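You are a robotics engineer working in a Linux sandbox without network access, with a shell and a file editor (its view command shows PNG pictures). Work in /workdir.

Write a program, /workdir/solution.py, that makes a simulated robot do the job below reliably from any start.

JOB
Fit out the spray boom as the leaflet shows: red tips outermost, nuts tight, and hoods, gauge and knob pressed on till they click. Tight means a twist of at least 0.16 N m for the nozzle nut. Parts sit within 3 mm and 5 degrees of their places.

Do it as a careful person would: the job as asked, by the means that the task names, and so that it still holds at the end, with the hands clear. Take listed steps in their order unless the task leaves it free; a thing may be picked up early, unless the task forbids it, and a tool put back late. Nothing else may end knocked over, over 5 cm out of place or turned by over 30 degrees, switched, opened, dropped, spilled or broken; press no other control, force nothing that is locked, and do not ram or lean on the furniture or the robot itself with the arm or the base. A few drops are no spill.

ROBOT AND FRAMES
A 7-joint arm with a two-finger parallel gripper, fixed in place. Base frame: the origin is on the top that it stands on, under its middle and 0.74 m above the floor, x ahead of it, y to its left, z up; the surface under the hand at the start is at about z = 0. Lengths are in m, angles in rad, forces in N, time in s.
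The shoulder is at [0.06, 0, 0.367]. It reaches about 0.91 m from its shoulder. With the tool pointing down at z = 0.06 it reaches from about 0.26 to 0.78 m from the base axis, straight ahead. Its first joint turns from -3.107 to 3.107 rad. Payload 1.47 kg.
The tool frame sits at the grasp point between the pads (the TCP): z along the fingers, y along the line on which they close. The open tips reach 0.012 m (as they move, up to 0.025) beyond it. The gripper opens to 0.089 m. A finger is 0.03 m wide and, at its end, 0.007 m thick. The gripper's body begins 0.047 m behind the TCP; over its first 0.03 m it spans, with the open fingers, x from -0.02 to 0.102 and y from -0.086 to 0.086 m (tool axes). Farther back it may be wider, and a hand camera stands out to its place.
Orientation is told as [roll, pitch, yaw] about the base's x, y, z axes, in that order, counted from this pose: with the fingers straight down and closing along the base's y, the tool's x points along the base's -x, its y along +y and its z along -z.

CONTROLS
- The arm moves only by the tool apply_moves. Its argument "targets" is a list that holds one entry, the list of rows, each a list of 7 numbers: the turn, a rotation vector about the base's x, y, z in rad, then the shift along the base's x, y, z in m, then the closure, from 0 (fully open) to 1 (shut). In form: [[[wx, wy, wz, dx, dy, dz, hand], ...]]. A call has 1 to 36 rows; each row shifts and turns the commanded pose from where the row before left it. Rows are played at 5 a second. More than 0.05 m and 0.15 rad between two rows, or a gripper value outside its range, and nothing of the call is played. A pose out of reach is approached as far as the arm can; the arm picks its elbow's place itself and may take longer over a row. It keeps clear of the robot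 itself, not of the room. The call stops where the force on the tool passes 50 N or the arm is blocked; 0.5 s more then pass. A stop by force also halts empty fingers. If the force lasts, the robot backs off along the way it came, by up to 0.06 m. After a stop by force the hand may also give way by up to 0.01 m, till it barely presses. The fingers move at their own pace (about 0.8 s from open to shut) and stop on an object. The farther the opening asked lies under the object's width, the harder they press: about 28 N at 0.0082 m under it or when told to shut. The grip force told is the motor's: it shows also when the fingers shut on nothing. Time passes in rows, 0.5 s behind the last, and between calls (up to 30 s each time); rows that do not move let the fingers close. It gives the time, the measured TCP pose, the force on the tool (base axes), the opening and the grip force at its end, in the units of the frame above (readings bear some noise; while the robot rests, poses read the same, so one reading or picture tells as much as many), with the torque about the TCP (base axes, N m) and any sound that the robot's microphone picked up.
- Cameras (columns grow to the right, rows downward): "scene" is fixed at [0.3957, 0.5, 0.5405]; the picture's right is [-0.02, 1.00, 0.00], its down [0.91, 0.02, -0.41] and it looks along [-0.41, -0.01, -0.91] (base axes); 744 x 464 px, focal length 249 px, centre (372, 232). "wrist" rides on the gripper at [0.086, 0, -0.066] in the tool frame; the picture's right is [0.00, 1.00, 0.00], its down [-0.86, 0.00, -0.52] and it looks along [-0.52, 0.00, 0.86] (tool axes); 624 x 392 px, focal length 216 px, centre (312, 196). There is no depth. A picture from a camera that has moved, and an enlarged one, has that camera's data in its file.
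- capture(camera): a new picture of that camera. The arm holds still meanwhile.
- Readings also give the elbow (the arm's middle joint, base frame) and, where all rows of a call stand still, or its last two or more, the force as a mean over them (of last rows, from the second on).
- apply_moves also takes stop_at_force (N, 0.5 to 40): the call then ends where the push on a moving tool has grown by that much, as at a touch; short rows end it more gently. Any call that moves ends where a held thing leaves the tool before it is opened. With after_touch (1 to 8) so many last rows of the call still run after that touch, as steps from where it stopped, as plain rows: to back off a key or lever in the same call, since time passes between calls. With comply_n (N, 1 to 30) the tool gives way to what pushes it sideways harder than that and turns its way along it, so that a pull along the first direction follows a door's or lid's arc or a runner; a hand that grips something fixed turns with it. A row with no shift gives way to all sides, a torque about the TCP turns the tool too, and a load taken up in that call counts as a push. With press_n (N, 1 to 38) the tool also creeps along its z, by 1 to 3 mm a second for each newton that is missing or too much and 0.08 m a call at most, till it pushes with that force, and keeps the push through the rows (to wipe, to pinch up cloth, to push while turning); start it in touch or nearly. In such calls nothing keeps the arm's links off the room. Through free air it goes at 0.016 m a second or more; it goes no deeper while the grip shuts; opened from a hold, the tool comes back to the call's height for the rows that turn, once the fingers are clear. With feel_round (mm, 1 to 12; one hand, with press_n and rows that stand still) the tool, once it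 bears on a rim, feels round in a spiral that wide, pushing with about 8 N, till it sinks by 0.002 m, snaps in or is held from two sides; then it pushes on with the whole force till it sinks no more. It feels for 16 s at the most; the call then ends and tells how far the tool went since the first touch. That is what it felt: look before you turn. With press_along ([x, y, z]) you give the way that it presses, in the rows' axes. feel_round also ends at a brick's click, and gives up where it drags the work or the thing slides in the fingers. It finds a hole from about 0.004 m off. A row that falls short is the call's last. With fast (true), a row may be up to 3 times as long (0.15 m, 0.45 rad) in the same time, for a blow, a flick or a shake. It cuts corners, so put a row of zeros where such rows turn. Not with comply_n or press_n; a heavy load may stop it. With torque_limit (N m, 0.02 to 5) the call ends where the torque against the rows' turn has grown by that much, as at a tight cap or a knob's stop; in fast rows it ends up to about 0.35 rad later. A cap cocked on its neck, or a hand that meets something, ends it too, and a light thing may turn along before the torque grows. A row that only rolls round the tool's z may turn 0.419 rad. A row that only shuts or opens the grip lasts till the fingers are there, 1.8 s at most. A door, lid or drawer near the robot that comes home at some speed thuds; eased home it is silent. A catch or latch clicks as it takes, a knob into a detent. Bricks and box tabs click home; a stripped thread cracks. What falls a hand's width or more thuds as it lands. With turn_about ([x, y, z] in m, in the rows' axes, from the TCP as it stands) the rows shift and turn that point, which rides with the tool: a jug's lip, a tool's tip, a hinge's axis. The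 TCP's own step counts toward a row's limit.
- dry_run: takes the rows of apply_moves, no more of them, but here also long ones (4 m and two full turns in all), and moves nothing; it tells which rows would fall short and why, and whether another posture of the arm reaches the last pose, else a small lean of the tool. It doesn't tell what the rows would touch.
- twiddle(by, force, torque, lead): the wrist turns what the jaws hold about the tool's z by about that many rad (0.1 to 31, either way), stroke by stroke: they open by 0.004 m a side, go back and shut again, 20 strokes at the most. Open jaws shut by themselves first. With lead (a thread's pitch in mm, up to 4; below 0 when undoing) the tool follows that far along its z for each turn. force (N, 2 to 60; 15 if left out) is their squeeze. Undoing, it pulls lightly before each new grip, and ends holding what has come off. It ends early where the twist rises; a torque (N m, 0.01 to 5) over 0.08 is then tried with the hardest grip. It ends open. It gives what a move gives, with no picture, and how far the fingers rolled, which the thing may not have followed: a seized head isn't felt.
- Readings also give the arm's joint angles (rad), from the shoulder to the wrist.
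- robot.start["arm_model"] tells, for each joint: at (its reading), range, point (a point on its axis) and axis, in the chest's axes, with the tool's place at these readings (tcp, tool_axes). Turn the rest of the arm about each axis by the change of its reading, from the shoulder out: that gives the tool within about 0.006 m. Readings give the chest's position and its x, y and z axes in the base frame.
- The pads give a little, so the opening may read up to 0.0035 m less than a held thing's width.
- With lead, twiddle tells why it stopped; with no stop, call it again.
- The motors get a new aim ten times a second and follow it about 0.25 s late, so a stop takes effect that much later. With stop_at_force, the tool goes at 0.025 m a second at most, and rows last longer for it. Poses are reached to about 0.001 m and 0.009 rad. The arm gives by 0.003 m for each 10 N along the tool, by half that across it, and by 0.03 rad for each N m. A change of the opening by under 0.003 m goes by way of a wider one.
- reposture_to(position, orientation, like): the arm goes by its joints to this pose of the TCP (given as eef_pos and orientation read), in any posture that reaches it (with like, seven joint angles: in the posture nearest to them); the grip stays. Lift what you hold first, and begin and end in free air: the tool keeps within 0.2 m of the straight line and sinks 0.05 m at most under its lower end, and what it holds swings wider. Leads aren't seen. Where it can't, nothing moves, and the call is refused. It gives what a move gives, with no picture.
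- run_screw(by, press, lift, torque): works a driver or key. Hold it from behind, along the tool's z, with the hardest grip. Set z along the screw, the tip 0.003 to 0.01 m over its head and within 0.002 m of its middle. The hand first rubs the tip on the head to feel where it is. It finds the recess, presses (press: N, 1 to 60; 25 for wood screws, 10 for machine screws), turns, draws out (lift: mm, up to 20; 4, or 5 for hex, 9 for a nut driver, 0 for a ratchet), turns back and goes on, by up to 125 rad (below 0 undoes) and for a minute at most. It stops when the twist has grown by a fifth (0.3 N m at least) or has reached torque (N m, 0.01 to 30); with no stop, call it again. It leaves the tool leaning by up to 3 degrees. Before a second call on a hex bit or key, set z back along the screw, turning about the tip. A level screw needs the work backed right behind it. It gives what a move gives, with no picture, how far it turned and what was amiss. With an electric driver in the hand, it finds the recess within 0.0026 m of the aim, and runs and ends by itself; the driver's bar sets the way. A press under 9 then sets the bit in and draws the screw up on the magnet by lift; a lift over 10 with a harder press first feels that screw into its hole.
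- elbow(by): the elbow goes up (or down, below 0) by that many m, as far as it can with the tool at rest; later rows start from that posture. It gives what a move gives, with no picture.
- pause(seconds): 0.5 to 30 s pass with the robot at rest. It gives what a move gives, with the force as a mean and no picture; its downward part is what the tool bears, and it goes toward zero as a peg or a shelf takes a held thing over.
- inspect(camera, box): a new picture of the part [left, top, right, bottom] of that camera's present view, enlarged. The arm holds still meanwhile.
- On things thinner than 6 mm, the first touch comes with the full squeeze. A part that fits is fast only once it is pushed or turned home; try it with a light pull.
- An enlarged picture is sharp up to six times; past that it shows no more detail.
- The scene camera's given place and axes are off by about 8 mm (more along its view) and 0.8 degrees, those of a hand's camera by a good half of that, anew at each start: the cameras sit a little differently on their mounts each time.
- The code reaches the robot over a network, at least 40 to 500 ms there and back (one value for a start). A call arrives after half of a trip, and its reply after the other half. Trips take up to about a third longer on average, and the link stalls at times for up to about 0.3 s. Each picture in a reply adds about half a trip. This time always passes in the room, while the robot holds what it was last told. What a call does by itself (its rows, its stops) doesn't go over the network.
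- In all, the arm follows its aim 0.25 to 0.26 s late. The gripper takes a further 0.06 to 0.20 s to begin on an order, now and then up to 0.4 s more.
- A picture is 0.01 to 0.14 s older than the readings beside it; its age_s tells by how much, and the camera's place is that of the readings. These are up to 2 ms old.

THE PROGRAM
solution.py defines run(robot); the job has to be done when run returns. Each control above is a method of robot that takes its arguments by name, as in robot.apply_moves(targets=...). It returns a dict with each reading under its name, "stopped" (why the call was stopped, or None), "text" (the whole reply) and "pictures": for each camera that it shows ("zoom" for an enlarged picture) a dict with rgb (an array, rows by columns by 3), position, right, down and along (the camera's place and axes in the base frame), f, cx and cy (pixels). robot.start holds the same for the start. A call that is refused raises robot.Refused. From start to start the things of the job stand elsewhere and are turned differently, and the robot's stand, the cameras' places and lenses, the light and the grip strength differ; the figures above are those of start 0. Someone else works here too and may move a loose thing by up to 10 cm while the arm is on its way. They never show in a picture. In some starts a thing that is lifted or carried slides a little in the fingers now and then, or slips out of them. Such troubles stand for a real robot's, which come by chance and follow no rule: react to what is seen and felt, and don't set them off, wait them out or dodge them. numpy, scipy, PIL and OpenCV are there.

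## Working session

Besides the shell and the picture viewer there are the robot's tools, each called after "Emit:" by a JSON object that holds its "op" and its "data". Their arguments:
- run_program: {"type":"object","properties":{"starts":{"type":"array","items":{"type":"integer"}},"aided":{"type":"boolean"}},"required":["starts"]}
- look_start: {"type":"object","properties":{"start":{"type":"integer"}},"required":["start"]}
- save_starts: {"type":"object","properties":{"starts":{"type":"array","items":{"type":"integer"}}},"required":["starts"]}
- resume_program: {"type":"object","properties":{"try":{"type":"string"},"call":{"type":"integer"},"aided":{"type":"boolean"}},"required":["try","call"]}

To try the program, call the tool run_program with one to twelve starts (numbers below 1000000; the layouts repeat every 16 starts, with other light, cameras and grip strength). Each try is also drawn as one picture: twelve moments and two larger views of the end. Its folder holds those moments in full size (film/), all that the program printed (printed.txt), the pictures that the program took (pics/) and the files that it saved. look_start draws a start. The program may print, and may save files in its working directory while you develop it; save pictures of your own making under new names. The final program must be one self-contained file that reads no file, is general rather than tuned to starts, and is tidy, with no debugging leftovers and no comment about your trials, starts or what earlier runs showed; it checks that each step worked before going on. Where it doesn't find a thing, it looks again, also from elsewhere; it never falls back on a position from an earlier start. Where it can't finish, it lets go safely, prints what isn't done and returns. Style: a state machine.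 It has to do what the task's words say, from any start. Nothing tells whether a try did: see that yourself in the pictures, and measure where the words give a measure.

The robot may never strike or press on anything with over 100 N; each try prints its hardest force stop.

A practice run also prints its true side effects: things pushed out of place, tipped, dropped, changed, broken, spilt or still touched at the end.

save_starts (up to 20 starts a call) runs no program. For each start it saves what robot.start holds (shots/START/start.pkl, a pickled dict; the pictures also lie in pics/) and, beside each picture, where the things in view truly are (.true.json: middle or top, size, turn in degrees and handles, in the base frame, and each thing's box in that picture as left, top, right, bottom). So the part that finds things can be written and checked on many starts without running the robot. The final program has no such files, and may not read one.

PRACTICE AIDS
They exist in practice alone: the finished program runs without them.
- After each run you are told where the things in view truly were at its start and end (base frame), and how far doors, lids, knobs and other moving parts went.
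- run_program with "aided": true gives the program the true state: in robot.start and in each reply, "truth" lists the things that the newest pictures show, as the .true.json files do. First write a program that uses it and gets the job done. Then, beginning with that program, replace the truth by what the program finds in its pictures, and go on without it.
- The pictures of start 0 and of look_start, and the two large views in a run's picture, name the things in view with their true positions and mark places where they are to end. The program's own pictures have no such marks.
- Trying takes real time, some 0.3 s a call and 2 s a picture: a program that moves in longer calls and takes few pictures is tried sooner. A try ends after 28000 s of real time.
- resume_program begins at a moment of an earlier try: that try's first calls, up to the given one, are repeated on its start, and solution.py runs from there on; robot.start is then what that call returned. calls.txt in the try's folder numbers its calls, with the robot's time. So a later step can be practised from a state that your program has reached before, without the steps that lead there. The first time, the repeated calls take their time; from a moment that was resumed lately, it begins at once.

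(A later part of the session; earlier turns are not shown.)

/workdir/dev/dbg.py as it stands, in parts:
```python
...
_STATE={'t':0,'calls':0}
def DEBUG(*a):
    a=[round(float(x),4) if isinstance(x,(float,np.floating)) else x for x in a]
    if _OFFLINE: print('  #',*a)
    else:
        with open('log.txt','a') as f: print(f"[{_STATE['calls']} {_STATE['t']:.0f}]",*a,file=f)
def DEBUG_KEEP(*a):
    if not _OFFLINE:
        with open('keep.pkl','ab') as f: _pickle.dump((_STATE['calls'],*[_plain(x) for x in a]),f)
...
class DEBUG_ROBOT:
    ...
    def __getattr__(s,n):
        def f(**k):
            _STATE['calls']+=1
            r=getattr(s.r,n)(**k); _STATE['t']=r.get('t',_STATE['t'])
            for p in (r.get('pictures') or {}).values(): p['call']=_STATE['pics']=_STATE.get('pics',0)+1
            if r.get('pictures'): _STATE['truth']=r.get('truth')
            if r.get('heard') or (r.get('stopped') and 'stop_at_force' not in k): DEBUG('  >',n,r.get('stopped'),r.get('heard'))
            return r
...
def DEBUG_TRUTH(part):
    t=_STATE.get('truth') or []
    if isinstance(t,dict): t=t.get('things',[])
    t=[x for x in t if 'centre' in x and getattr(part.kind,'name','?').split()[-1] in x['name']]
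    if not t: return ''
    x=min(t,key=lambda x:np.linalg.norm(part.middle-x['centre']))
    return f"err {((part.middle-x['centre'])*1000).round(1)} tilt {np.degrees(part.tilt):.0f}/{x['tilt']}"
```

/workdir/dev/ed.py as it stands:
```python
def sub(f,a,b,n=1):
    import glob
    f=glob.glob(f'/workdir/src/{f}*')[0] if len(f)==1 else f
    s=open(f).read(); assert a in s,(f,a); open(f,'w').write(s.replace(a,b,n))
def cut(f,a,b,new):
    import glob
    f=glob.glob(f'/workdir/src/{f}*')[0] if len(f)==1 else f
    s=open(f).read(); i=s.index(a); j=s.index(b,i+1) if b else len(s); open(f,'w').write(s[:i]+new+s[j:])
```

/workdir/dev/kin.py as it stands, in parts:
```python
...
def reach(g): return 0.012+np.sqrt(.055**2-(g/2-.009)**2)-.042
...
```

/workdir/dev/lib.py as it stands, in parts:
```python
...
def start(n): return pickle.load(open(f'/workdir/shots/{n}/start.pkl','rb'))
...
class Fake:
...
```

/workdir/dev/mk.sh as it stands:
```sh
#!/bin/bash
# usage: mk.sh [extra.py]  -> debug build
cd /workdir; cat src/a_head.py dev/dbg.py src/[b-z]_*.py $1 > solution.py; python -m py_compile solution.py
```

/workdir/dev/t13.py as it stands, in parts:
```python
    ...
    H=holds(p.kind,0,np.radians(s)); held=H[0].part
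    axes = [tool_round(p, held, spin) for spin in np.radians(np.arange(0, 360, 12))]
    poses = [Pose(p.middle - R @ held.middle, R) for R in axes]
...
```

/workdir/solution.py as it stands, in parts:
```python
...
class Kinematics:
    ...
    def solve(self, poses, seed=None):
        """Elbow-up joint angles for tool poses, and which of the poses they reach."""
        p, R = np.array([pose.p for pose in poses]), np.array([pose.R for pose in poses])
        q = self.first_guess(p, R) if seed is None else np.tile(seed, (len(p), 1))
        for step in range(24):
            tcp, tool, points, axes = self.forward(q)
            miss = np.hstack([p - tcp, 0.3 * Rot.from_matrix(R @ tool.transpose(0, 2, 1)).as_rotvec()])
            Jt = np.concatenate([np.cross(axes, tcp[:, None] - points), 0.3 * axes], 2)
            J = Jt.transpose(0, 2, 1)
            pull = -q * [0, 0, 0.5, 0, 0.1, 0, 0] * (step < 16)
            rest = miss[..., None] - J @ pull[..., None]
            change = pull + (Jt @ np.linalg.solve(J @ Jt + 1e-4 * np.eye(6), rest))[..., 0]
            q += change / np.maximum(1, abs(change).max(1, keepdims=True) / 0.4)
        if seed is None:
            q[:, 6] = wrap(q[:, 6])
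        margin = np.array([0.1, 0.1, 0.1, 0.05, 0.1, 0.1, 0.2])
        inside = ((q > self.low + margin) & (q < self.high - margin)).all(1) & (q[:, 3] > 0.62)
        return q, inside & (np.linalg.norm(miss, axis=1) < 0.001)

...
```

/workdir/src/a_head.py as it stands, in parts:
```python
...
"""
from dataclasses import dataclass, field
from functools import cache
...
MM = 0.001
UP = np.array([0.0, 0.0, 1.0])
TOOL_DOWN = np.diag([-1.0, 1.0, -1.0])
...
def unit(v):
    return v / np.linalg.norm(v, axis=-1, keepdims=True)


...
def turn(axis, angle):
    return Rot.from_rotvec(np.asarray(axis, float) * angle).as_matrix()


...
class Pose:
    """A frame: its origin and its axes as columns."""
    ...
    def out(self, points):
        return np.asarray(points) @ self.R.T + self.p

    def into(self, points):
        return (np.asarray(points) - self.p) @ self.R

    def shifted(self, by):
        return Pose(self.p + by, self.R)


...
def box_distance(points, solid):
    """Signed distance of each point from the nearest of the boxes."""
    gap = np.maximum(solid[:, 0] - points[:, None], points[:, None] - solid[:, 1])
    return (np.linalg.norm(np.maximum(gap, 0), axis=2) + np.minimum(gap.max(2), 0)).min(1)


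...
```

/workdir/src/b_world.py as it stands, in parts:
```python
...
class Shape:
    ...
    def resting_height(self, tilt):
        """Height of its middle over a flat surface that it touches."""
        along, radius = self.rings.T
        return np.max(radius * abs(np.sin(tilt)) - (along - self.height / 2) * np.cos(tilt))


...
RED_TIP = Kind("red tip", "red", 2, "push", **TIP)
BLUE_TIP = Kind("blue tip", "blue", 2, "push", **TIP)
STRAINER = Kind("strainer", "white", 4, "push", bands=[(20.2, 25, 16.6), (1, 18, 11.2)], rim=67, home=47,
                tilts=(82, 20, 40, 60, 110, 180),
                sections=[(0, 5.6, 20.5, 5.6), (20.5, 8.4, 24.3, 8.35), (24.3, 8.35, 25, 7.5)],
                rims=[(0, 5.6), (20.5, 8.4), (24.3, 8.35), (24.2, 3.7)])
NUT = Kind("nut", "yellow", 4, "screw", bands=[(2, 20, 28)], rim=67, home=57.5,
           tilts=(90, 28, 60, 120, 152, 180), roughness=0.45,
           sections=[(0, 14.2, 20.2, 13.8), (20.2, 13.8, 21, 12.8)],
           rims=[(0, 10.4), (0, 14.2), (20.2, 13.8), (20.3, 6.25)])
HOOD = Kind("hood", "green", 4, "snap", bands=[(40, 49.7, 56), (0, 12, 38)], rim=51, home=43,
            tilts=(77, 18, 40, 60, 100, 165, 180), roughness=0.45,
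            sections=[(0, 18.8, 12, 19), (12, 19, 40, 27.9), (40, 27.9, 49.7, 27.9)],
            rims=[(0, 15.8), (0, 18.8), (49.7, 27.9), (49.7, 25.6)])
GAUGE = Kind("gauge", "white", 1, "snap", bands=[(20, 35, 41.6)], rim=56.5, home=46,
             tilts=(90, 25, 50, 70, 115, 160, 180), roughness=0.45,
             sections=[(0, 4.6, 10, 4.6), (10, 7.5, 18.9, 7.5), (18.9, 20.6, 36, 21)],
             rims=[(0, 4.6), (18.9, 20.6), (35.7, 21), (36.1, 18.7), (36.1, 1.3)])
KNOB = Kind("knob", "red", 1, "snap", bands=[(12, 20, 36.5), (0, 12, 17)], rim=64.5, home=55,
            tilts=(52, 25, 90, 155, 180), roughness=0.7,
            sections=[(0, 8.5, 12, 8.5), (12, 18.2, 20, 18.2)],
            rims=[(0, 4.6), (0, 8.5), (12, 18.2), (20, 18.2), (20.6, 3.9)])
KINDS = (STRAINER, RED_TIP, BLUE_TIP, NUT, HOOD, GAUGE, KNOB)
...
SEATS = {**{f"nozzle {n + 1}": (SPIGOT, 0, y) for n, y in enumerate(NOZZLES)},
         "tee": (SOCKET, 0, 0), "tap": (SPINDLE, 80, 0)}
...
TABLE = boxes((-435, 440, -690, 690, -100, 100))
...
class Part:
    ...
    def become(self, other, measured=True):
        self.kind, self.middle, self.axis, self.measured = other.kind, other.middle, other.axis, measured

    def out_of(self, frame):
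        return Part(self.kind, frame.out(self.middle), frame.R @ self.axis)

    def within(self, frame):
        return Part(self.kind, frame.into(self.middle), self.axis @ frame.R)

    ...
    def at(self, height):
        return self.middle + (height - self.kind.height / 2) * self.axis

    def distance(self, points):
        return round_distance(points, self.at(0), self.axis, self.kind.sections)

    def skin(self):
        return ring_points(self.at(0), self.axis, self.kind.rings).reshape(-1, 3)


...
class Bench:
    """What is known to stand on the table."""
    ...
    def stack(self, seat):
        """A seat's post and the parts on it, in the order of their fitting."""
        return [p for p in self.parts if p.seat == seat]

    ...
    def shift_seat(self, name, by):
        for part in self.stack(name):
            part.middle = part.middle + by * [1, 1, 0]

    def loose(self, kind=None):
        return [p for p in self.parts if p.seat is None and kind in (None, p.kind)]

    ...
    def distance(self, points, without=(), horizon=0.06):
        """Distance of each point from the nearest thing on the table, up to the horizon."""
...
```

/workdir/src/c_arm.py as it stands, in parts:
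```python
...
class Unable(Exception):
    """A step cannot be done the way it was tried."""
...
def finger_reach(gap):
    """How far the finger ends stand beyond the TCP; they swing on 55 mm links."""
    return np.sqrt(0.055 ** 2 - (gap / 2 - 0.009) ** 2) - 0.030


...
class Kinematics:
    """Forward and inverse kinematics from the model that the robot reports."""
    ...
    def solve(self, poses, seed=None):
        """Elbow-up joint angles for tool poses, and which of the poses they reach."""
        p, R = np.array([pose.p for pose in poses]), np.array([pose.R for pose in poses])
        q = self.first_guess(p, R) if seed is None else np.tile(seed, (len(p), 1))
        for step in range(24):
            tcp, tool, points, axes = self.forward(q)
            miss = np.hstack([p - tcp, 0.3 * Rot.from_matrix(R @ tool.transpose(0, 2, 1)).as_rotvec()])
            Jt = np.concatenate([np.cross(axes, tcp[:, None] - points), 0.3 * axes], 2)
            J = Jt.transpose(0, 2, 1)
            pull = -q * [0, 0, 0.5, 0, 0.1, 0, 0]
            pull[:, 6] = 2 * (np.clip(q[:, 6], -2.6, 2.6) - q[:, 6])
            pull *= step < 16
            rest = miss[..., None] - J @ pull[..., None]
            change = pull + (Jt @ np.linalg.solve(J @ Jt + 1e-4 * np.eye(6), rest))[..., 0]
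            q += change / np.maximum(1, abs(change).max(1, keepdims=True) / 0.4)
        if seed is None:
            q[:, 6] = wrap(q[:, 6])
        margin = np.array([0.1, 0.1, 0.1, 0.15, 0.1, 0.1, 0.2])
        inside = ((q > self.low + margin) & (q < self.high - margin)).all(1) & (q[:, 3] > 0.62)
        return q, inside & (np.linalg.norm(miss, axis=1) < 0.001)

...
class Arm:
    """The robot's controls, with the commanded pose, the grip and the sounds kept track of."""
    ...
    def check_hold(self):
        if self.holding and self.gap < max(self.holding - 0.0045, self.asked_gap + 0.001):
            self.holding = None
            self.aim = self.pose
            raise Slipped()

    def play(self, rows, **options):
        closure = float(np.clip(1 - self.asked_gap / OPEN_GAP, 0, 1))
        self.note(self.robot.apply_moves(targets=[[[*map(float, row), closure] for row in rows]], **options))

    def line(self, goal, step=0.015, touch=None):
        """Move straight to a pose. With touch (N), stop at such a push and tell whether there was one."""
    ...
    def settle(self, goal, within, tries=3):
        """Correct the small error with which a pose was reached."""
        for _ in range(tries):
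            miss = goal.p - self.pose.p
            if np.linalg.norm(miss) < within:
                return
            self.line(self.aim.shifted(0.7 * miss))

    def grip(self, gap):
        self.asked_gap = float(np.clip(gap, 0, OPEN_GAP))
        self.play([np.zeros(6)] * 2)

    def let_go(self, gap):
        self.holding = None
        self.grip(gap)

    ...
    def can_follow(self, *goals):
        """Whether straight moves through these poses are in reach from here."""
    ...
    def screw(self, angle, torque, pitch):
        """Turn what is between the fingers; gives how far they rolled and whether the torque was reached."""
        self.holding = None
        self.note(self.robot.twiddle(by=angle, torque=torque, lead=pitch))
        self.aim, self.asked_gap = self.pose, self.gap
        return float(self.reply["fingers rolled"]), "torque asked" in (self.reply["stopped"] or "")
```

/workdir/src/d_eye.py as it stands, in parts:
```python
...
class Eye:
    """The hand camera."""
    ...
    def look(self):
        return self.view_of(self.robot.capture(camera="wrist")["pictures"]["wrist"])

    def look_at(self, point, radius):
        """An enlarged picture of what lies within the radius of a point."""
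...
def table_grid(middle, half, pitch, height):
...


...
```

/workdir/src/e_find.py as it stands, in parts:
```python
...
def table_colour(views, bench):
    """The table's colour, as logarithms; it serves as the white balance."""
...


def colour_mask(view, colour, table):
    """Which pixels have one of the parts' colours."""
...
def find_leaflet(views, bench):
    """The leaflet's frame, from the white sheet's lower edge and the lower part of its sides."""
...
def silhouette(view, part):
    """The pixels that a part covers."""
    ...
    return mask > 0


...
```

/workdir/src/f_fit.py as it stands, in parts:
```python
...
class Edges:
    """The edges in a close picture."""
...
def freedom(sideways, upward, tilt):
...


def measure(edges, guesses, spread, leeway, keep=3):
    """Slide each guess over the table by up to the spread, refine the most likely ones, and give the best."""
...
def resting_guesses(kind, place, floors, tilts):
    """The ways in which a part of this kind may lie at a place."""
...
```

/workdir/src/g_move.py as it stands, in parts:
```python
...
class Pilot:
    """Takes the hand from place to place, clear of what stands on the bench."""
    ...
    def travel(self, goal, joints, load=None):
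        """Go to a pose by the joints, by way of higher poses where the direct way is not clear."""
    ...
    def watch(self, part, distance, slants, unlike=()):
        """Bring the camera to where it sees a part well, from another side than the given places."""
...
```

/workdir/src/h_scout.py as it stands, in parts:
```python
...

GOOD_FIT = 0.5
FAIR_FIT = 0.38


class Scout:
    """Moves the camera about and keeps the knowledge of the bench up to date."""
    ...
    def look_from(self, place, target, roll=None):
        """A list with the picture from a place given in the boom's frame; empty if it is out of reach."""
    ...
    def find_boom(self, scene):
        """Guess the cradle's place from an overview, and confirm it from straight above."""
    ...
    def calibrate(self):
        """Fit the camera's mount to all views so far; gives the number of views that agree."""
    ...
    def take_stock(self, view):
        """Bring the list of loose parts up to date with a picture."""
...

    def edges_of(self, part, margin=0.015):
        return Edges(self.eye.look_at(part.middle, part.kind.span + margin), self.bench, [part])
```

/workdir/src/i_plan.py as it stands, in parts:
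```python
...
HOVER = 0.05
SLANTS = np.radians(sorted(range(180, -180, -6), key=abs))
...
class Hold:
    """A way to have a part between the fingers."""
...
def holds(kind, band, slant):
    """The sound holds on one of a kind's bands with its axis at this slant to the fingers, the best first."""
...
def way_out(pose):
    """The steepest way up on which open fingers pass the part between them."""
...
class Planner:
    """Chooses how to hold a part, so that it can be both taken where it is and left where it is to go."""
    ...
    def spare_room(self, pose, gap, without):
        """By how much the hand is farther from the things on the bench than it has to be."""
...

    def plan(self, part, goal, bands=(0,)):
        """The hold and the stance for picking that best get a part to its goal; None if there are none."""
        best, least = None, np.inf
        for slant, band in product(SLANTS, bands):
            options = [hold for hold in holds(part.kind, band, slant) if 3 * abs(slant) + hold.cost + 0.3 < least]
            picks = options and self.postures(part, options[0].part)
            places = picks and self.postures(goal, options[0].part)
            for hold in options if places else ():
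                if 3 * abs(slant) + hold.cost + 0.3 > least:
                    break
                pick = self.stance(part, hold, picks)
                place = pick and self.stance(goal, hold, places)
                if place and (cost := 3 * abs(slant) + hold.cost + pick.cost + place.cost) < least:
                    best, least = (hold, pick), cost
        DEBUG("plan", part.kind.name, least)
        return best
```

```bash
cd /workdir/dev; python - <<'E'
from ed import *
sub('c','''            pull = -q * [0, 0, 0.5, 0, 0.1, 0, 0]
            pull[:, 6] = 2 * (np.clip(q[:, 6], -2.6, 2.6) - q[:, 6])
            pull *= step < 16
''','''            pull = -q * [0, 0, 0.5, 0, 0.1, 0, 0] * (step < 16)
''')
sub('i','np.arange(0, 360, 12)','np.arange(0, 360, 6)')
E
cd ..; python - <<'E'
import sys; sys.path.insert(0,'dev')
from lib import *
M=[]
for n in sorted(map(int,os.listdir('shots'))):
    r=Fake(n); e=Eye(r,Arm(r)); M.append([*e.mount.p*1e3,*e.mount.R[:,2],e.whole['f']])
M=np.array(M); print(M.min(0),M.max(0))
E
python dev/t11.py 2>&1 | grep -v '# plan' | grep -v 'slant -\?6\|slant -\?12' | tail -n +8
```

```text
[ 85.3     -0.8    -66.3     -0.5187  -0.0027   0.8549 215.5   ] [ 87.3685   0.872  -65.4     -0.5152   0.0017   0.8571 215.5   ]
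runs/013_start0 0.17481088638305664 0.49514198303222656
start19 red tip [ 0.153 -0.093  0.01 ] slant -36 foot [ 7.2  0.  10.4] hc 1.28 lean 36 play 12 cost 1.79 2.5
start19 blue tip [ 0.212 -0.096  0.01 ] slant -18 foot [17.8  0.  11.2] hc 1.59 lean 18 play 12 cost 0.40 1.3
start19 nut [ 0.088 -0.152  0.011] slant -24 foot [4.5 0.  5.5] hc 0.04 lean 24 play 12 cost 0.10 0.2
runs/013_start19 0.11941039562225342 3.0499765872955322
runs/013_start36 0.05406033992767334 0.6585202217102051
runs/013_start37 0.056952595710754395 0.3173842430114746
start38 red tip [0.205 0.045 0.01 ] slant -24 foot [ 5.   0.  10.2] hc 0.92 lean 24 play 12 cost 0.09 0.2
runs/013_start38 0.060240864753723145 0.5196824073791504
start41 red tip [ 0.151 -0.066  0.01 ] NONE 2.1
start41 hood [0.782 0.311 0.025] slant 18 foot [-13.9   0.   32.7] hc 0.10 lean 18 play 12 cost 0.05 0.1
runs/013_start41 0.11481082439422607 2.132267951965332
runs/013_start43 0.04042160511016846 0.15056085586547852
start46 strainer [ 0.196 -0.029  0.013] slant -24 foot [ 9.2  0.  16.6] hc 0.04 lean 24 play 12 cost 0.09 0.2
start46 blue tip [0.231 0.027 0.01 ] slant -18 foot [ 3.8  0.  10.2] hc 0.82 lean 18 play 12 cost 0.07 0.1
runs/013_start46 0.047707200050354004 0.24649977684020996
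```

```bash
cd /workdir/dev; python - <<'E'
from ed import *
sub('h','''GOOD_FIT = 0.5
FAIR_FIT = 0.38
''','''GOOD_FIT = 0.62
FAIR_FIT = 0.48
STANDING = freedom(3, 0.01, 1e-4)
''')
cut('h','    def edges_of',None,'''    def edges_of(self, part):
        return Edges(self.eye.look_at(part.middle, part.kind.span + 0.015), self.bench, [part])

    def from_two_sides(self, part, first=()):
        """Close pictures of a part from above and from aside; the first may be there already."""
        edges = list(first)
        for slants in ((0, 0.3, 0.55), (0.6, 0.8, 0.4))[len(edges):]:
            if self.pilot.watch(part, 0.21, slants, [e.view.camera.p for e in edges]):
                edges.append(self.edges_of(part))
        if not edges:
            raise Unable("no place to look from")
        return edges

    def best_fit(self, edges, guesses, spread, leeway, keep=3):
        """The best fitting guess and its score, which is lowered where the part's colour is missing."""
        fit, score = measure(edges, guesses, spread, leeway, keep)
        if getattr(fit.kind, "colour", "white") != "white":
            shares = [colour_mask(e.view, fit.kind.colour, self.table)[silhouette(e.view, fit)] for e in edges]
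            score *= min(1, max(share.sum() / max(len(share), 1) for share in shares) / 0.25)
        DEBUG("fit", getattr(fit.kind, "name", "post"), len(edges), fit.middle, score, DEBUG_TRUTH(fit))
        DEBUG_KEEP("fit", fit, edges, score)
        return fit, score

    def study(self, part):
        """Measure how a loose part stands or lies; tells whether it is there."""
        if not self.pilot.watch(part, 0.21, (0, 0.3, 0.55, 0.8)):
            raise Unable("no place to look from")
        self.take_stock(self.eye.look())
        if part not in self.bench.parts:
            return False
        edges = self.from_two_sides(part, [self.edges_of(part)])
        floors = self.bench.floors(part)
        fit, score = self.best_fit(edges, resting_guesses(part.kind, part.middle, floors[:3:2], [0]), 0.014, STANDING)
        if score < GOOD_FIT:
            for kind in (kind for kind in KINDS if kind.colour == part.kind.colour):
                guesses = resting_guesses(kind, part.middle, floors, [0, *kind.tilts])
                fit, score = max((fit, score), self.best_fit(edges, guesses, 0.014, freedom(3, 2, 0.15), 8),
                                 key=lambda found: found[1] - 0.05 * (found[0].tilt > 0.01))
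        if score > FAIR_FIT:
            part.become(fit)
        return score > FAIR_FIT

    def study_on_seat(self, part):
        """Measure how a part sits or is perched on its seat; tells whether it is there."""
        kind, place = part.kind, self.bench.seat(part.seat)
        guesses = resting_guesses(kind, place, np.arange(kind.home, 0.083, 0.005), [0, 0.3, 0.6])
        fit, score = self.best_fit(self.from_two_sides(part), guesses, 0.008, freedom(3, 3, 0.15), 8)
        if score > FAIR_FIT:
            part.become(fit)
        return score > FAIR_FIT

    def confirm(self, part, leeway):
        """Measure a part anew from where the camera is; tells whether it is as it was thought to be."""
        fit, score = self.best_fit([self.edges_of(part)], [part], 0.003, leeway)
        if score > FAIR_FIT:
            part.become(fit)
        return score > FAIR_FIT

    def measure_seat(self, seat, edges, leeway=STANDING):
        """Correct a seat's place by the uppermost thing on it."""
        top = self.bench.stack(seat)[-1]
        fit, score = self.best_fit(edges, [top], 0.002, leeway)
        DEBUG("seat", seat, (fit.middle - top.middle) * 1000)
        if score > FAIR_FIT:
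            self.bench.shift_seat(seat, fit.middle - top.middle)
        return score > FAIR_FIT
''')
sub('c','''    def grip(self, gap):
''','''    def feel_for_hole(self, width):
        """Feel round in a spiral, pressing lightly down, till what is held sinks."""
        self.play([np.zeros(6)] * 3, press_n=8, feel_round=width / MM, press_along=[0, 0, -1])
        DEBUG("feel", self.reply["text"].split("chest axes")[-1][50:])
        self.aim = Pose(self.pose.p, self.aim.R)
        self.check_hold()

    def grip(self, gap):
''')
sub('i','''    def plan(self, part, goal, bands=(0,)):''','''    def resting_places(self, part):
        """Poses on open table at which a part can be left: upright, or else lying with its top toward the robot."""
        bench, foot = self.bench, self.kinematics.points[0] * [1, 1, 0]
        spots = bench.boom.out(table_grid((0, 0), 0.6, 0.03, 0).reshape(-1, 3))
        spots = spots[(box_distance(bench.boom.into(spots), TABLE) < -0.07)
                      & (abs(np.linalg.norm(spots - foot, axis=1) - 0.5) < 0.17)]
        for tilt in dict.fromkeys((0, part.kind.tilts[0], np.pi / 2)):
            options = []
            for swerve in (-1.2, -0.6, 0.6, 1.2) if tilt else (0,):
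                ways = unit(foot - spots) @ turn(UP, swerve)
                room = np.min([bench.distance(spots + along * np.sin(tilt) * ways + 0.01 * UP, [part], 0.1)
                               for along in (0, 0.06, 0.12, 0.18)], 0)
                merit = room - 0.03 * np.linalg.norm(spots - part.middle, axis=1)
                options += [(merit[n], spots[n], ways[n]) for n in np.flatnonzero(room > part.kind.span + 0.015)]
            options.sort(key=lambda option: -option[0])
            for _, spot, way in options[:20:5]:
                yield Part(part.kind, spot + part.kind.resting_height(tilt) * UP, np.cos(tilt) * UP + np.sin(tilt) * way)

    def plan(self, part, goal):''')
sub('i','product(SLANTS, bands)','product(SLANTS, range(1 if goal.seat else len(part.kind.bands)))')
sub('a','from dataclasses import','from collections import Counter\nfrom dataclasses import')
E
cat > /workdir/src/j_job.py <<'E'


# ---------------------------------------------------------------- the job

STEPS = [(kind, f"nozzle {n}")
         for kinds in ([STRAINER] * 4, [RED_TIP, BLUE_TIP, BLUE_TIP, RED_TIP], [NUT] * 4, [HOOD] * 4)
         for n, kind in enumerate(kinds, 1)] + [(GAUGE, "tee"), (KNOB, "tap")]
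ATTEMPTS_PER_STEP = 12
SQUEEZE = 0.006         # how far under a part's width the fingers are asked to close
LIGHT_TOUCH, FIRM_TOUCH, SNAP_FORCE = 4, 8, 25
NUT_TORQUE, NUT_PITCH = 0.25, 2


class Job:
    """The state machine: each state is a method that gives the next one."""

    def __init__(self, robot):
        self.scene = robot.start["pictures"]["scene"]
        self.bench = Bench()
        self.arm = Arm(robot)
        self.eye = Eye(robot, self.arm)
        self.pilot = Pilot(self.arm, self.eye, self.bench, Kinematics(robot.start))
        self.scout = Scout(self.eye, self.pilot, self.bench)
        self.planner = Planner(self.pilot)
        self.done = set()
        self.attempts = Counter()
        self.step = None        # the kind and the seat that are being worked on
        self.part = self.goal = self.hold = self.stance = None
        self.last_seen = None   # where a part went missing

    def run(self):
        state = self.locate
        while state:
            DEBUG("==", state.__name__)
            try:
                state = state()
            except (Slipped, Unable) as trouble:
                DEBUG("TROUBLE", repr(trouble), self.arm.pose.p, self.arm.gap)
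                DEBUG_PRINT(state.__name__, self.part and self.part.kind.name, repr(trouble))
                self.attempts[self.step] += 1
                state = None if state == self.finish else self.finish if self.out_of_attempts() else self.recover
        missing = [f"{kind.name} on {seat}" for kind, seat in STEPS if (kind, seat) not in self.done]
        print("Not done: " + ", ".join(missing) if missing else "The boom is fitted out.")

    def out_of_attempts(self):
        return self.attempts[self.step] > ATTEMPTS_PER_STEP

    def seated(self, kind, seat, foot):
        return Part(kind, self.bench.seat(seat, foot + kind.height / 2), seat=seat)

    def hover(self, stance, height=HOVER):
        """Go to above a stance, and make sure that the way down is in reach."""
        pose = stance.pose.shifted(height * way_out(stance.pose))
        (joints,), (reached,) = self.pilot.kinematics.solve([pose])
        self.stance = stance
        if reached:
            self.pilot.travel(pose, joints, self.hold.part if self.arm.holding else None)
            self.arm.line(pose)
        if not reached or not self.arm.can_follow(stance.pose):
            raise Unable("the place is out of reach")

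    def rise(self, height=HOVER):
        self.arm.line(self.arm.aim.shifted(height * way_out(self.arm.aim)), step=0.01)

    # ---- getting to know the bench

    def locate(self):
        """Find the boom, and calibrate the hand camera on the rack beside it."""
        self.arm.line(self.arm.aim.shifted(max(0, 0.34 - self.arm.aim.p[2]) * UP), step=0.03)
        if not self.scout.find_boom(self.scene):
            raise Unable("the boom is not to be seen")
        for place, along, roll in (((-0.115, 0.1), 0.1, 2.4), ((-0.03, 0.16), 0.08, 0.8),
                                   ((-0.115, 0.05), 0.12, -0.8), ((-0.1, 0.14), 0.06, -2.4)):
            self.scout.views += self.scout.look_from([*place, 0.24], [-0.115, along, 0], roll)
        if self.scout.calibrate() < 3:
            raise Unable("the rack is not to be seen")
        self.scout.table = table_colour(self.scout.views, self.bench)
        return self.survey

    def survey(self):
        """Find the leaflet and the loose parts, and measure the seats."""
        bench, scout = self.bench, self.scout
        views = scout.look_from([0.06, 0.15, 0.36], [0.1, 0.15, 0]) + scout.look_from([0.06, -0.1, 0.36], [0.1, -0.15, 0])
        bench.leaflet = find_leaflet(views, bench) if views else None
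        scout.views += views
        self.last_seen = bench.boom.out([-0.1, 0, 0])
        scout.search(self.last_seen, lambda covered: covered > 0.25 and all(len(bench.loose(k)) >= k.count for k in KINDS),
                     seen_already=list(scout.views))
        scout.calibrate()
        for seat in SEATS:
            scout.measure_seat(seat, scout.from_two_sides(bench.stack(seat)[0]))
        DEBUG_KEEP("map", bench, self.eye.mount_error, scout.table)
        return self.choose

    # ---- getting a part

    def choose(self):
        """Take the leaflet's next step, and a part for it."""
        DEBUG_STATE(self)
        self.step = next((step for step in STEPS if step not in self.done), None)
        self.attempts[self.step] += 1
        self.hold = self.stance = None
        if self.out_of_attempts():
            return self.finish
        if self.step is None:
            return self.inspect
        kind, seat = self.step
        DEBUG("STEP", kind.name, seat, self.attempts[self.step])
        self.part = self.bench.stack(seat)[-1]
        if self.part.kind is kind:
            return self.examine_seat
        self.part = min(self.bench.loose(kind), default=None,
                        key=lambda part: part.failures + np.linalg.norm(part.middle - self.bench.seat(seat)))
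        return self.examine if self.part else self.search

    def search(self):
        """Look for a missing part, more closely each time."""
        kind, _ = self.step
        self.scout.search(self.last_seen, lambda _: self.bench.loose(kind), (0.3, 0.22)[self.attempts[self.step] % 2])
        if not self.bench.loose(kind):
            self.attempts[self.step] += 2
        return self.choose

    def examine(self):
        """Measure the part and its close neighbours."""
        part = self.part
        for other in [part] + self.bench.loose():
            close = np.linalg.norm(other.middle - part.middle) < other.kind.span + part.kind.span + 0.025
            if close and not other.measured and other in self.bench.parts and not self.scout.study(other):
                self.forget(other)
                return self.choose
        return self.plan if part.kind is self.step[0] else self.choose

    def forget(self, part):
        DEBUG_PRINT("forget", part.kind.name, part.middle.round(3))
        self.last_seen = part.middle
        if part in self.bench.parts:
            self.bench.parts.remove(part)

    def plan(self):
        """Plan the part's way to its seat; failing that, to open table; failing that, move what is in the way."""
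        kind, seat = self.step
        part, goal = self.part, self.seated(kind, seat, max(kind.home, kind.rim - 0.012))

        def moves():
            yield part, goal
            if part.tilt > 0.2:
                yield from product([part], self.planner.resting_places(part))
            for other in self.planner.in_the_way(part, goal):
                if other.measured or self.scout.study(other):
                    yield from product([other], self.planner.resting_places(other))
            yield from product([part], self.planner.resting_places(part))

        for self.part, self.goal in moves():
            if plan := self.planner.plan(self.part, self.goal):
                self.hold, self.stance = plan
                DEBUG_PLAN(self)
                return self.approach
        part.failures, part.measured = part.failures + 1, False
        raise Unable("no way to grip the part")

    def approach(self):
        """Go to above the part, and see that it and the things round it are still where they were."""
        part, stance, planned = self.part, self.stance, self.part.middle
        self.arm.grip(stance.opening)
        self.hover(stance)
        part.measured = self.scout.confirm(part, STANDING if part.tilt < 0.01 else freedom(1, 0.2, 0.02))
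        self.scout.take_stock(self.eye.look())
        stance.pose = stance.pose.shifted(part.middle - planned)
        if not part.measured or self.planner.spare_room(stance.pose, stance.opening, [part]) < -MM:
            DEBUG_PRINT("changed", part.kind.name, part.measured)
            return self.choose
        return self.pick

    def pick(self):
        """Close the fingers on the part and lift it."""
        arm, part, stance, width = self.arm, self.part, self.stance, self.hold.width
        if arm.line(stance.pose, step=0.004, touch=LIGHT_TOUCH) and np.linalg.norm(arm.pose.p - stance.pose.p) > 2 * MM:
            raise Unable("something is under the fingers")
        arm.settle(stance.pose, 0.6 * MM)
        DEBUG("pick miss", (arm.pose.p - stance.pose.p) * 1000)
        arm.grip(width - SQUEEZE)
        DEBUG("gap", arm.gap, width, (arm.pose.p - stance.pose.p) * 1000)
        if not -0.0035 < arm.gap - width < 0.0015:
            raise Unable("the part is not between the fingers")
        held = part.within(arm.pose)
        self.hold = Hold(Part(part.kind, held.middle * [1, 0, 1], unit(held.axis * [1, 0, 1])), width)
        self.bench.parts.remove(part)
        arm.holding = width
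        self.rise()
        return self.carry

    # ---- fitting it

    def carry(self):
        """Take the part to above its goal."""
        stance = self.planner.stance(self.goal, self.hold)
        if stance is None:
            raise Unable("no room for the hand")
        top = self.bench.stack(self.goal.seat)[-1] if self.goal.seat else None
        clear = (top.at(top.kind.height)[2] if top else 0) + 0.022 + self.part.kind.radius
        self.hover(stance, clear - self.goal.skin()[:, 2].min())
        return self.align

    def align(self):
        """See how the part sits in the fingers and where the seat is, and bring them in line."""
        arm, goal = self.arm, self.goal
        guess = self.hold.part.out_of(arm.pose)
        top = self.bench.stack(goal.seat)[-1] if goal.seat else guess
        view = self.eye.look_at((guess.middle + top.middle) / 2, guess.kind.span + 0.025)
        DEBUG_HELD(self, guess)
        leeway = freedom(1.5, 0.2, 0.02)
        fit, score = measure([Edges(view, self.bench, [])], [guess], 0.006, leeway)
        DEBUG("in hand", (fit.middle - guess.middle) @ arm.pose.R * 1000, np.degrees(fit.axis @ arm.pose.R - guess.axis @ arm.pose.R), score, DEBUG_TRUTH(fit))
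        DEBUG_KEEP("held", fit, [Edges(view, self.bench, [])], score, guess)
        if score > FAIR_FIT:
            self.hold = Hold(Part(fit.kind, fit.middle, guess.axis).within(arm.pose), self.hold.width)
        if goal.seat:
            self.bench.parts.append(guess)
            self.scout.measure_seat(goal.seat, [Edges(view, self.bench, [top])])
            self.bench.parts.remove(guess)
            goal.middle = self.bench.seat(goal.seat, goal.middle[2])
        axes = self.stance.pose.R
        self.stance.pose = Pose(goal.middle - axes @ self.hold.part.middle, axes)
        return self.insert if goal.seat else self.set_down

    def insert(self):
        """Lower the part into its seat, feeling round if it catches on the rim."""
        arm, kind, goal = self.arm, self.part.kind, self.goal
        top = self.bench.stack(goal.seat)[-1]

        def foot():
            return arm.pose.out(self.hold.part.at(0))[2]

        def lower(height, force):
            return arm.line(arm.aim.shifted((height - foot()) * UP), step=0.002, touch=force)

        arm.sounds = ""
        for height in (top.at(top.kind.height)[2] + 0.008, kind.rim + 0.003):
            pose = self.stance.pose.shifted((height - goal.at(0)[2]) * UP)
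            if arm.line(pose, step=0.004, touch=LIGHT_TOUCH):
                break
            arm.settle(pose, 0.5 * MM)
            DEBUG("insert miss", (arm.pose.p - pose.p) * 1000)
        else:
            lower(kind.home - 0.002, LIGHT_TOUCH)
        DEBUG("foot", foot(), (arm.pose.p - self.stance.pose.p)[:2] * 1000, arm.reply["force"])
        if foot() > kind.rim - 1.3 * MM:
            DEBUG_PRINT("feel", kind.name, round(foot(), 4))
            arm.feel_for_hole(0.004)
            DEBUG("foot", foot(), (arm.pose.p - self.stance.pose.p)[:2] * 1000)
            if foot() > kind.rim - 1.3 * MM:
                raise Unable("the part does not go in")
        if kind.fitting == "snap":
            lower(kind.home - 0.010, SNAP_FORCE)
            DEBUG("foot", foot(), arm.reply["force"])
        return self.release

    def set_down(self):
        self.arm.line(self.stance.pose.shifted(0.008 * UP), step=0.004, touch=LIGHT_TOUCH)
        self.arm.line(self.stance.pose.shifted(-0.001 * UP), step=0.001, touch=LIGHT_TOUCH)
        return self.release

    def release(self):
        part = self.part
        part.become(self.hold.part.out_of(self.arm.pose), measured=False)
        part.seat = self.goal.seat
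        self.bench.parts.append(part)
        self.hold = None
        self.arm.let_go(self.stance.opening)
        self.rise()
        return self.check if part.seat else self.choose

    def check(self):
        """A quick look whether the part has stayed on its seat."""
        return self.judge if self.scout.confirm(self.part, freedom(0.7, 2, 0.02)) else self.examine_seat

    def examine_seat(self):
        if self.scout.study_on_seat(self.part):
            return self.judge
        self.forget(self.part)
        return self.choose

    def judge(self):
        """A part that sits square is made fast; one that is only perched counts as loose again."""
        part, kind = self.part, self.part.kind
        offset = part.at(0) - self.bench.seat(part.seat, kind.rim)
        DEBUG("judge", offset * 1000, np.degrees(part.tilt))
        if np.linalg.norm(offset[:2]) > 0.004 or offset[2] > 0.002 or part.tilt > 0.17:
            DEBUG_PRINT("perched", kind.name)
            part.seat = None
            return self.choose
        part.become(self.seated(kind, part.seat, max(kind.home, part.at(0)[2])))
        return self.tighten if kind.fitting == "screw" else self.accept if "snap" in self.arm.sounds else self.press

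    def stand_over(self, hold):
        """Go to above the seated part, for this hold on it."""
        stance = self.planner.stance(self.part, hold)
        if stance is None:
            raise Unable("no room for the hand")
        self.hover(stance, 0.03)
        return stance

    def tighten(self):
        arm = self.arm
        stance = self.stand_over(holds(self.part.kind, 0, 0.0)[0])
        arm.grip(stance.opening)
        if arm.line(stance.pose, step=0.004, touch=LIGHT_TOUCH):
            raise Unable("something is under the fingers")
        arm.settle(stance.pose, 0.4 * MM)
        tight = any(arm.screw(26, NUT_TORQUE, NUT_PITCH) for _ in range(2))
        arm.aim = Pose(arm.pose.p, turn(UP, arm.pose.yaw + np.pi) @ TOOL_DOWN)
        self.rise()
        if not tight:
            raise Unable("the nut does not get tight")
        return self.press

    def press(self):
        """Press the part home with the finger ends, and feel how high it then stands."""
        arm, part, kind = self.arm, self.part, self.part.kind
        gap = 0.002 if kind.fitting == "push" else kind.bands[0, 2] - 0.0095
        stance = self.stand_over(Hold(Part(kind, (finger_reach(gap) + kind.height / 2 + 0.012) * UP, -UP), gap))
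        arm.grip(gap)
        home = kind.home + kind.height + finger_reach(gap)
        if not arm.line(stance.pose, step=0.004, touch=LIGHT_TOUCH):
            arm.line(Pose(np.r_[stance.pose.p[:2], home - 0.011], stance.pose.R), step=0.002,
                     touch=SNAP_FORCE if kind.fitting == "snap" else FIRM_TOUCH)
        proud = arm.pose.p[2] - home
        DEBUG("proud", proud * 1000, arm.reply["force"])
        self.rise()
        if abs(proud) > 0.002:
            raise Unable("the part is not at its height")
        return self.accept

    def accept(self):
        kind, seat = self.step
        self.part.become(self.seated(kind, seat, kind.home))
        self.done.add(self.step)
        return self.choose

    # ---- trouble, and the end

    def recover(self):
        """Get clear after trouble. A part that is still held is put on open table."""
        arm = self.arm
        if self.stance:
            self.planner.failed.append(self.stance.pose)
        if not arm.holding and self.hold:
            if self.part in self.bench.parts:
                self.part.failures, self.part.measured = self.part.failures + 1, False
            else:
                self.last_seen = arm.pose.p
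                if self.goal.seat and np.linalg.norm((arm.pose.p - self.goal.middle)[:2]) < 0.04:
                    self.bench.parts.append(self.goal)
            arm.grip(self.hold.width + 0.008)
            self.hold = None
        if arm.pose.p[2] < 0.17:
            self.rise()
        if not arm.holding:
            return self.choose if self.last_seen is not None else self.locate
        rests = self.planner.resting_places(self.hold.part.out_of(arm.pose))
        self.goal = next((rest for rest in rests if self.planner.stance(rest, self.hold)), self.goal)
        return self.carry

    def inspect(self):
        """A last look at every seat."""
        for seat in SEATS:
            top = self.bench.stack(seat)[-1]
            if self.pilot.watch(top, 0.21, (0.5, 0.3)) and not self.scout.confirm(top, STANDING):
                self.done.discard((top.kind, seat))
        self.arm.sounds = ""
        return self.finish if len(self.done) == len(STEPS) else self.choose

    def finish(self):
        """Put down what may still be held, and take the hand away."""
        arm = self.arm
        if arm.holding:
            arm.line(arm.aim.shifted(-arm.aim.p[2] * UP), step=0.004, touch=LIGHT_TOUCH)
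            arm.let_go(arm.holding + 0.01)
        arm.line(arm.aim.shifted(max(0, 0.22 - arm.aim.p[2]) * UP))
        return None


def run(robot):
    robot = DEBUG_ROBOT(robot)
    Job(robot).run()
E
python - <<'E'
from ed import *
sub('c','''gives how far they rolled and whether the torque was reached."""''','''tells whether the torque was reached."""''')
sub('c','''        return float(self.reply["fingers rolled"]), "torque asked" in''','''        DEBUG("screw", self.reply["fingers rolled"], self.pose.p)
        return "torque asked" in''')
E
cat >> dbg.py <<'E'
def DEBUG_PRINT(*a):
    DEBUG('!!',*a); print(f"[{_STATE['calls']}]",*a)
def DEBUG_STATE(j):
    DEBUG_KEEP('state',j.bench,j.eye.mount_error,j.scout.table,[STEPS.index(s) for s in j.done])
def DEBUG_PLAN(j):
    h,s=j.hold,j.stance; a=h.part.axis
    DEBUG(f"PLAN {j.part.kind.name} -> {j.goal.seat or j.goal.middle} tilt {np.degrees(j.part.tilt):.0f}->{np.degrees(j.goal.tilt):.0f} slant {np.degrees(np.arctan2(a[0],-a[2])):.0f} foot {(h.part.at(0)-[0,0,finger_reach(h.width)]).round(4)*1e3} hc {h.cost:.2f} lean {np.degrees(np.arccos(-s.pose.R[2,2])):.0f} play {(s.opening-h.width)*1e3:.0f} cost {s.cost:.2f}")
    if not j.goal.seat: DEBUG_PRINT('relocate',j.part.kind.name,round(np.degrees(j.part.tilt)),round(np.degrees(j.goal.tilt)))
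def DEBUG_HELD(j,g):
    t=_STATE.get('truth') or []
    if isinstance(t,dict): t=t.get('things',[])
    t=[x for x in t if 'centre' in x and g.kind.name.split()[-1] in x['name']]
    if t:
        x=min(t,key=lambda x:np.linalg.norm(g.middle-x['centre'])); d=(x['centre']-g.middle)@j.arm.pose.R*1000
        DEBUG('HELD true-guess (tool)',d.round(1),'tilt',x['tilt'])
        if np.linalg.norm(d)>1.8 or abs(x['tilt']-np.degrees(g.tilt))>3: DEBUG_PRINT('held off',g.kind.name,d.round(1),x['tilt'])
E
cd ..; dev/mk.sh
```

```text
(no output)
```

```bash
cd /workdir/dev; python - <<'E'
from ed import *
sub('j','''        arm.sounds = ""
        for height in''','''        for height in''')
sub('j','''        self.arm.sounds = ""
        return self.finish if''','''        return self.finish if''')
sub('j','''        self.hold = self.stance = None
        if self.out''','''        self.hold, self.stance, self.arm.sounds = None, None, ""
        if self.out''')
open('/workdir/src/i_plan.py','a').write('''
    def in_the_way(self, part, goal):
        """The loose part, if any, that has to be moved first: nearer ones are left out till there is a plan."""
        everything = self.bench.parts
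        others = sorted(self.bench.loose(), key=lambda other: np.linalg.norm(other.middle - part.middle))[1:5]
        for count, other in enumerate(others, 1):
            self.bench.parts = [thing for thing in everything if thing not in others[:count]]
            plan = self.plan(part, goal)
            self.bench.parts = everything
            if plan:
                return [other]
        return []
''')
E
cd ..; dev/mk.sh; python -m pyflakes solution.py 2>&1 | head
```

```text
python3.13: No module named pyflakes
```

Emit:
{"op": "run_program", "data": {"starts": [0,38,7], "aided": true}}

```text
start 0: the program ran to its end; ended at 695 s after 389 calls; force stops 0; side effects: none; picture: runs/014_start0/film.png
truly, at the start (base frame, m): gauze strainer middle [0.434, 0.567, 0.013], turned -162.0 degrees; red spray tip middle [0.09, 0.33, 0.01], turned 85.0 degrees; gauze strainer middle [0.188, 0.746, 0.013], turned 49.0 degrees; blue spray tip middle [0.277, 0.463, 0.01], turned 63.0 degrees; gauze strainer middle [0.276, 0.353, 0.013], turned -41.0 degrees; gauze strainer middle [0.156, 0.345, 0.013], turned -23.0 degrees; red spray tip middle [0.275, 0.221, 0.01], turned 106.0 degrees; nozzle nut middle [0.407, 0.682, 0.011], turned -34.0 degrees; drift hood middle [0.337, 0.58, 0.025], turned 124.0 degrees; nozzle nut middle [0.154, 0.701, 0.011], turned -168.0 degrees; drift hood middle [0.112, 0.426, 0.025], turned 133.0 degrees; nozzle nut middle [0.266, -0.221, 0.011], turned 39.0 degrees; drift hood middle [0.378, -0.055, 0.025], turned -90.0 degrees; nozzle nut middle [0.224, -0.165, 0.011], turned -175.0 degrees; drift hood middle [0.289, -0.083, 0.025], turned -106.0 degrees; pressure gauge middle [0.273, 0.132, 0.018],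 turned -2.0 degrees
truly, at the end (base frame, m): gauze strainer middle [0.33, 0.351, 0.06], turned -159.0 degrees; red spray tip middle [0.09, 0.33, 0.01], turned 85.0 degrees; gauze strainer middle [0.331, 0.49, 0.06], turned 36.0 degrees; blue spray tip middle [0.331, 0.21, 0.077], turned 94.0 degrees; gauze strainer middle [0.331, 0.07, 0.06], turned -29.0 degrees; blue spray tip middle [0.313, 0.008, 0.008], turned 108.0 degrees; gauze strainer middle [0.331, 0.21, 0.06], turned -61.0 degrees; red spray tip middle [0.331, 0.07, 0.077], turned 139.0 degrees; nozzle nut middle [0.407, 0.682, 0.011], turned -34.0 degrees; drift hood middle [0.337, 0.58, 0.025], turned 124.0 degrees; nozzle nut middle [0.154, 0.701, 0.011], turned -168.0 degrees; drift hood middle [0.112, 0.426, 0.025], turned 133.0 degrees; nozzle nut middle [0.266, -0.221, 0.011], turned 39.0 degrees; drift hood middle [0.378, -0.055, 0.025], turned -90.0 degrees; nozzle nut middle [0.224, -0.165, 0.011], turned -175.0 degrees; drift hood middle [0.289, -0.083, 0.025], turned -106.0 degrees
[297] pick blue tip Slipped()
[348] plan blue tip Unable('no way to grip the part')
[356] plan blue tip Unable('no way to grip the part')
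[364] plan blue tip Unable('no way to grip the part')
[372] plan blue tip Unable('no way to grip the part')
[380] plan blue tip Unable('no way to grip the part')
[388] plan blue tip Unable('no way to grip the part')
Not done: blue tip on nozzle 3, red tip on nozzle 4, nut on nozzle 1, nut on nozzle 2, nut on nozzle 3, nut on nozzle 4, hood on nozzle 1, hood on nozzle 2, hood on nozzle 3, hood on nozzle 4, gauge on tee, knob on tap

start 38: the program ran to its end; ended at 1411 s after 866 calls; force stops 0; side effects: none; picture: runs/014_start38/film.png
truly, at the start (base frame, m): gauze strainer middle [0.594, 0.248, 0.013], turned -33.0 degrees; red spray tip middle [0.375, -0.024, 0.01], turned -54.0 degrees; gauze strainer middle [0.294, 0.194, 0.013], turned 58.0 degrees; blue spray tip middle [0.405, 0.005, 0.01], turned -168.0 degrees; gauze strainer middle [0.457, 0.073, 0.013], turned 1.0 degrees; gauze strainer middle [0.481, 0.238, 0.013], turned 97.0 degrees; red spray tip middle [0.205, 0.044, 0.01], turned 107.0 degrees; nozzle nut middle [0.786, 0.015, 0.011], turned 27.0 degrees; drift hood middle [0.514, 0.157, 0.025], turned 90.0 degrees; nozzle nut middle [0.799, 0.137, 0.011], turned 156.0 degrees; drift hood middle [0.638, 0.121, 0.025], turned 158.0 degrees; nozzle nut middle [0.122, -0.29, 0.011], turned 143.0 degrees; drift hood middle [0.199, -0.364, 0.025], turned 139.0 degrees; nozzle nut middle [0.012, -0.344, 0.011], turned -32.0 degrees; drift hood middle [0.365, -0.482, 0.025], turned 18.0 degrees; pressure gauge middle [0.346, 0.155, 0.018], turned 81.0 degrees
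truly, at the end (base frame, m): red spray tip middle [0.212, -0.255, 0.077], turned -61.0 degrees; blue spray tip middle [0.311, -0.157, 0.077], turned -152.0 degrees; blue spray tip middle [0.41, -0.058, 0.077], turned -151.0 degrees; drift hood middle [0.41, -0.057, 0.068], turned 63.0 degrees; nozzle nut middle [0.41, -0.057, 0.068], turned 50.0 degrees; drift hood middle [0.509, 0.042, 0.068], turned 153.0 degrees; drift hood middle [0.212, -0.256, 0.068], turned 165.0 degrees; nozzle nut middle [0.311, -0.156, 0.068], turned -55.0 degrees; drift hood middle [0.311, -0.156, 0.068], turned 120.0 degrees; pressure gauge middle [0.361, -0.107, 0.064], turned 57.0 degrees; tap knob middle [0.417, -0.164, 0.065], turned -121.0 degrees; boom pipe middle [0.405, -0.151, 0.041], turned -135.0 degrees; leaflet middle [0.592, -0.323, 0.133], turned -129.0 degrees
[427] feel nut 0.0667
[516] pick nut Unable('the part is not between the fingers')
[783] approach knob Unable('no clear way for the arm')
[806] carry knob Unable('no clear way for the arm')
The boom is fitted out.

start 7: the program ran to its end; ended at 956 s after 650 calls; force stops 0; side effects: none; picture: runs/014_start7/film.png
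truly, at the start (base frame, m): gauze strainer middle [0.694, -0.317, 0.013], turned -177.0 degrees; red spray tip middle [0.107, -0.365, 0.01], turned 79.0 degrees; gauze strainer middle [0.475, -0.224, 0.013], turned 179.0 degrees; blue spray tip middle [0.525, -0.061, 0.01], turned -149.0 degrees; gauze strainer middle [0.651, -0.246, 0.013], turned 2.0 degrees; gauze strainer middle [0.589, -0.037, 0.013], turned 121.0 degrees; red spray tip middle [0.273, -0.229, 0.01], turned -60.0 degrees; nozzle nut middle [0.78, -0.129, 0.011], turned 21.0 degrees; drift hood middle [0.653, -0.174, 0.025], turned 148.0 degrees; nozzle nut middle [0.331, -0.216, 0.011], turned -161.0 degrees; drift hood middle [0.682, -0.396, 0.025], turned -47.0 degrees; nozzle nut middle [0.091, -0.263, 0.011], turned -139.0 degrees; drift hood middle [0.018, -0.412, 0.025], turned -33.0 degrees; nozzle nut middle [-0.058, -0.182, 0.011], turned 12.0 degrees; drift hood middle [0.009, -0.32, 0.025], turned -108.0 degrees; pressure gauge middle [0.397, -0.082, 0.018], turned -25.0 degrees
truly, at the end (base frame, m): gauze strainer middle [0.451, -0.28, 0.06], turned 172.0 degrees; red spray tip middle [0.107, -0.365, 0.01], turned 79.0 degrees; gauze strainer middle [0.171, -0.281, 0.06], turned -157.0 degrees; gauze strainer middle [0.252, -0.261, 0.022], turned 75.0 degrees; gauze strainer middle [0.311, -0.281, 0.06], turned 34.0 degrees; red spray tip middle [0.273, -0.229, 0.01], turned -60.0 degrees; nozzle nut middle [0.78, -0.129, 0.011], turned 21.0 degrees; drift hood middle [0.653, -0.174, 0.025], turned 148.0 degrees; nozzle nut middle [0.331, -0.216, 0.011], turned -161.0 degrees; drift hood middle [0.682, -0.396, 0.025], turned -47.0 degrees; nozzle nut middle [0.091, -0.263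, 0.011], turned -139.0 degrees; drift hood middle [0.018, -0.412, 0.025], turned -33.0 degrees; nozzle nut middle [-0.058, -0.182, 0.011], turned 12.0 degrees; drift hood middle [0.009, -0.32, 0.025], turned -108.0 degrees; pressure gauge middle [0.397, -0.082, 0.018], turned -25.0 degrees; tap knob middle [0.328, -0.406, 0.01], turned 166.0 degrees
[148] feel strainer 0.066
[158] perched strainer
[166] pick strainer Unable('the part is not between the fingers')
Not done: strainer on nozzle 4, red tip on nozzle 1, blue tip on nozzle 2, blue tip on nozzle 3, red tip on nozzle 4, nut on nozzle 1, nut on nozzle 2, nut on nozzle 3, nut on nozzle 4, hood on nozzle 1, hood on nozzle 2, hood on nozzle 3, hood on nozzle 4, gauge on tee, knob on tap
```

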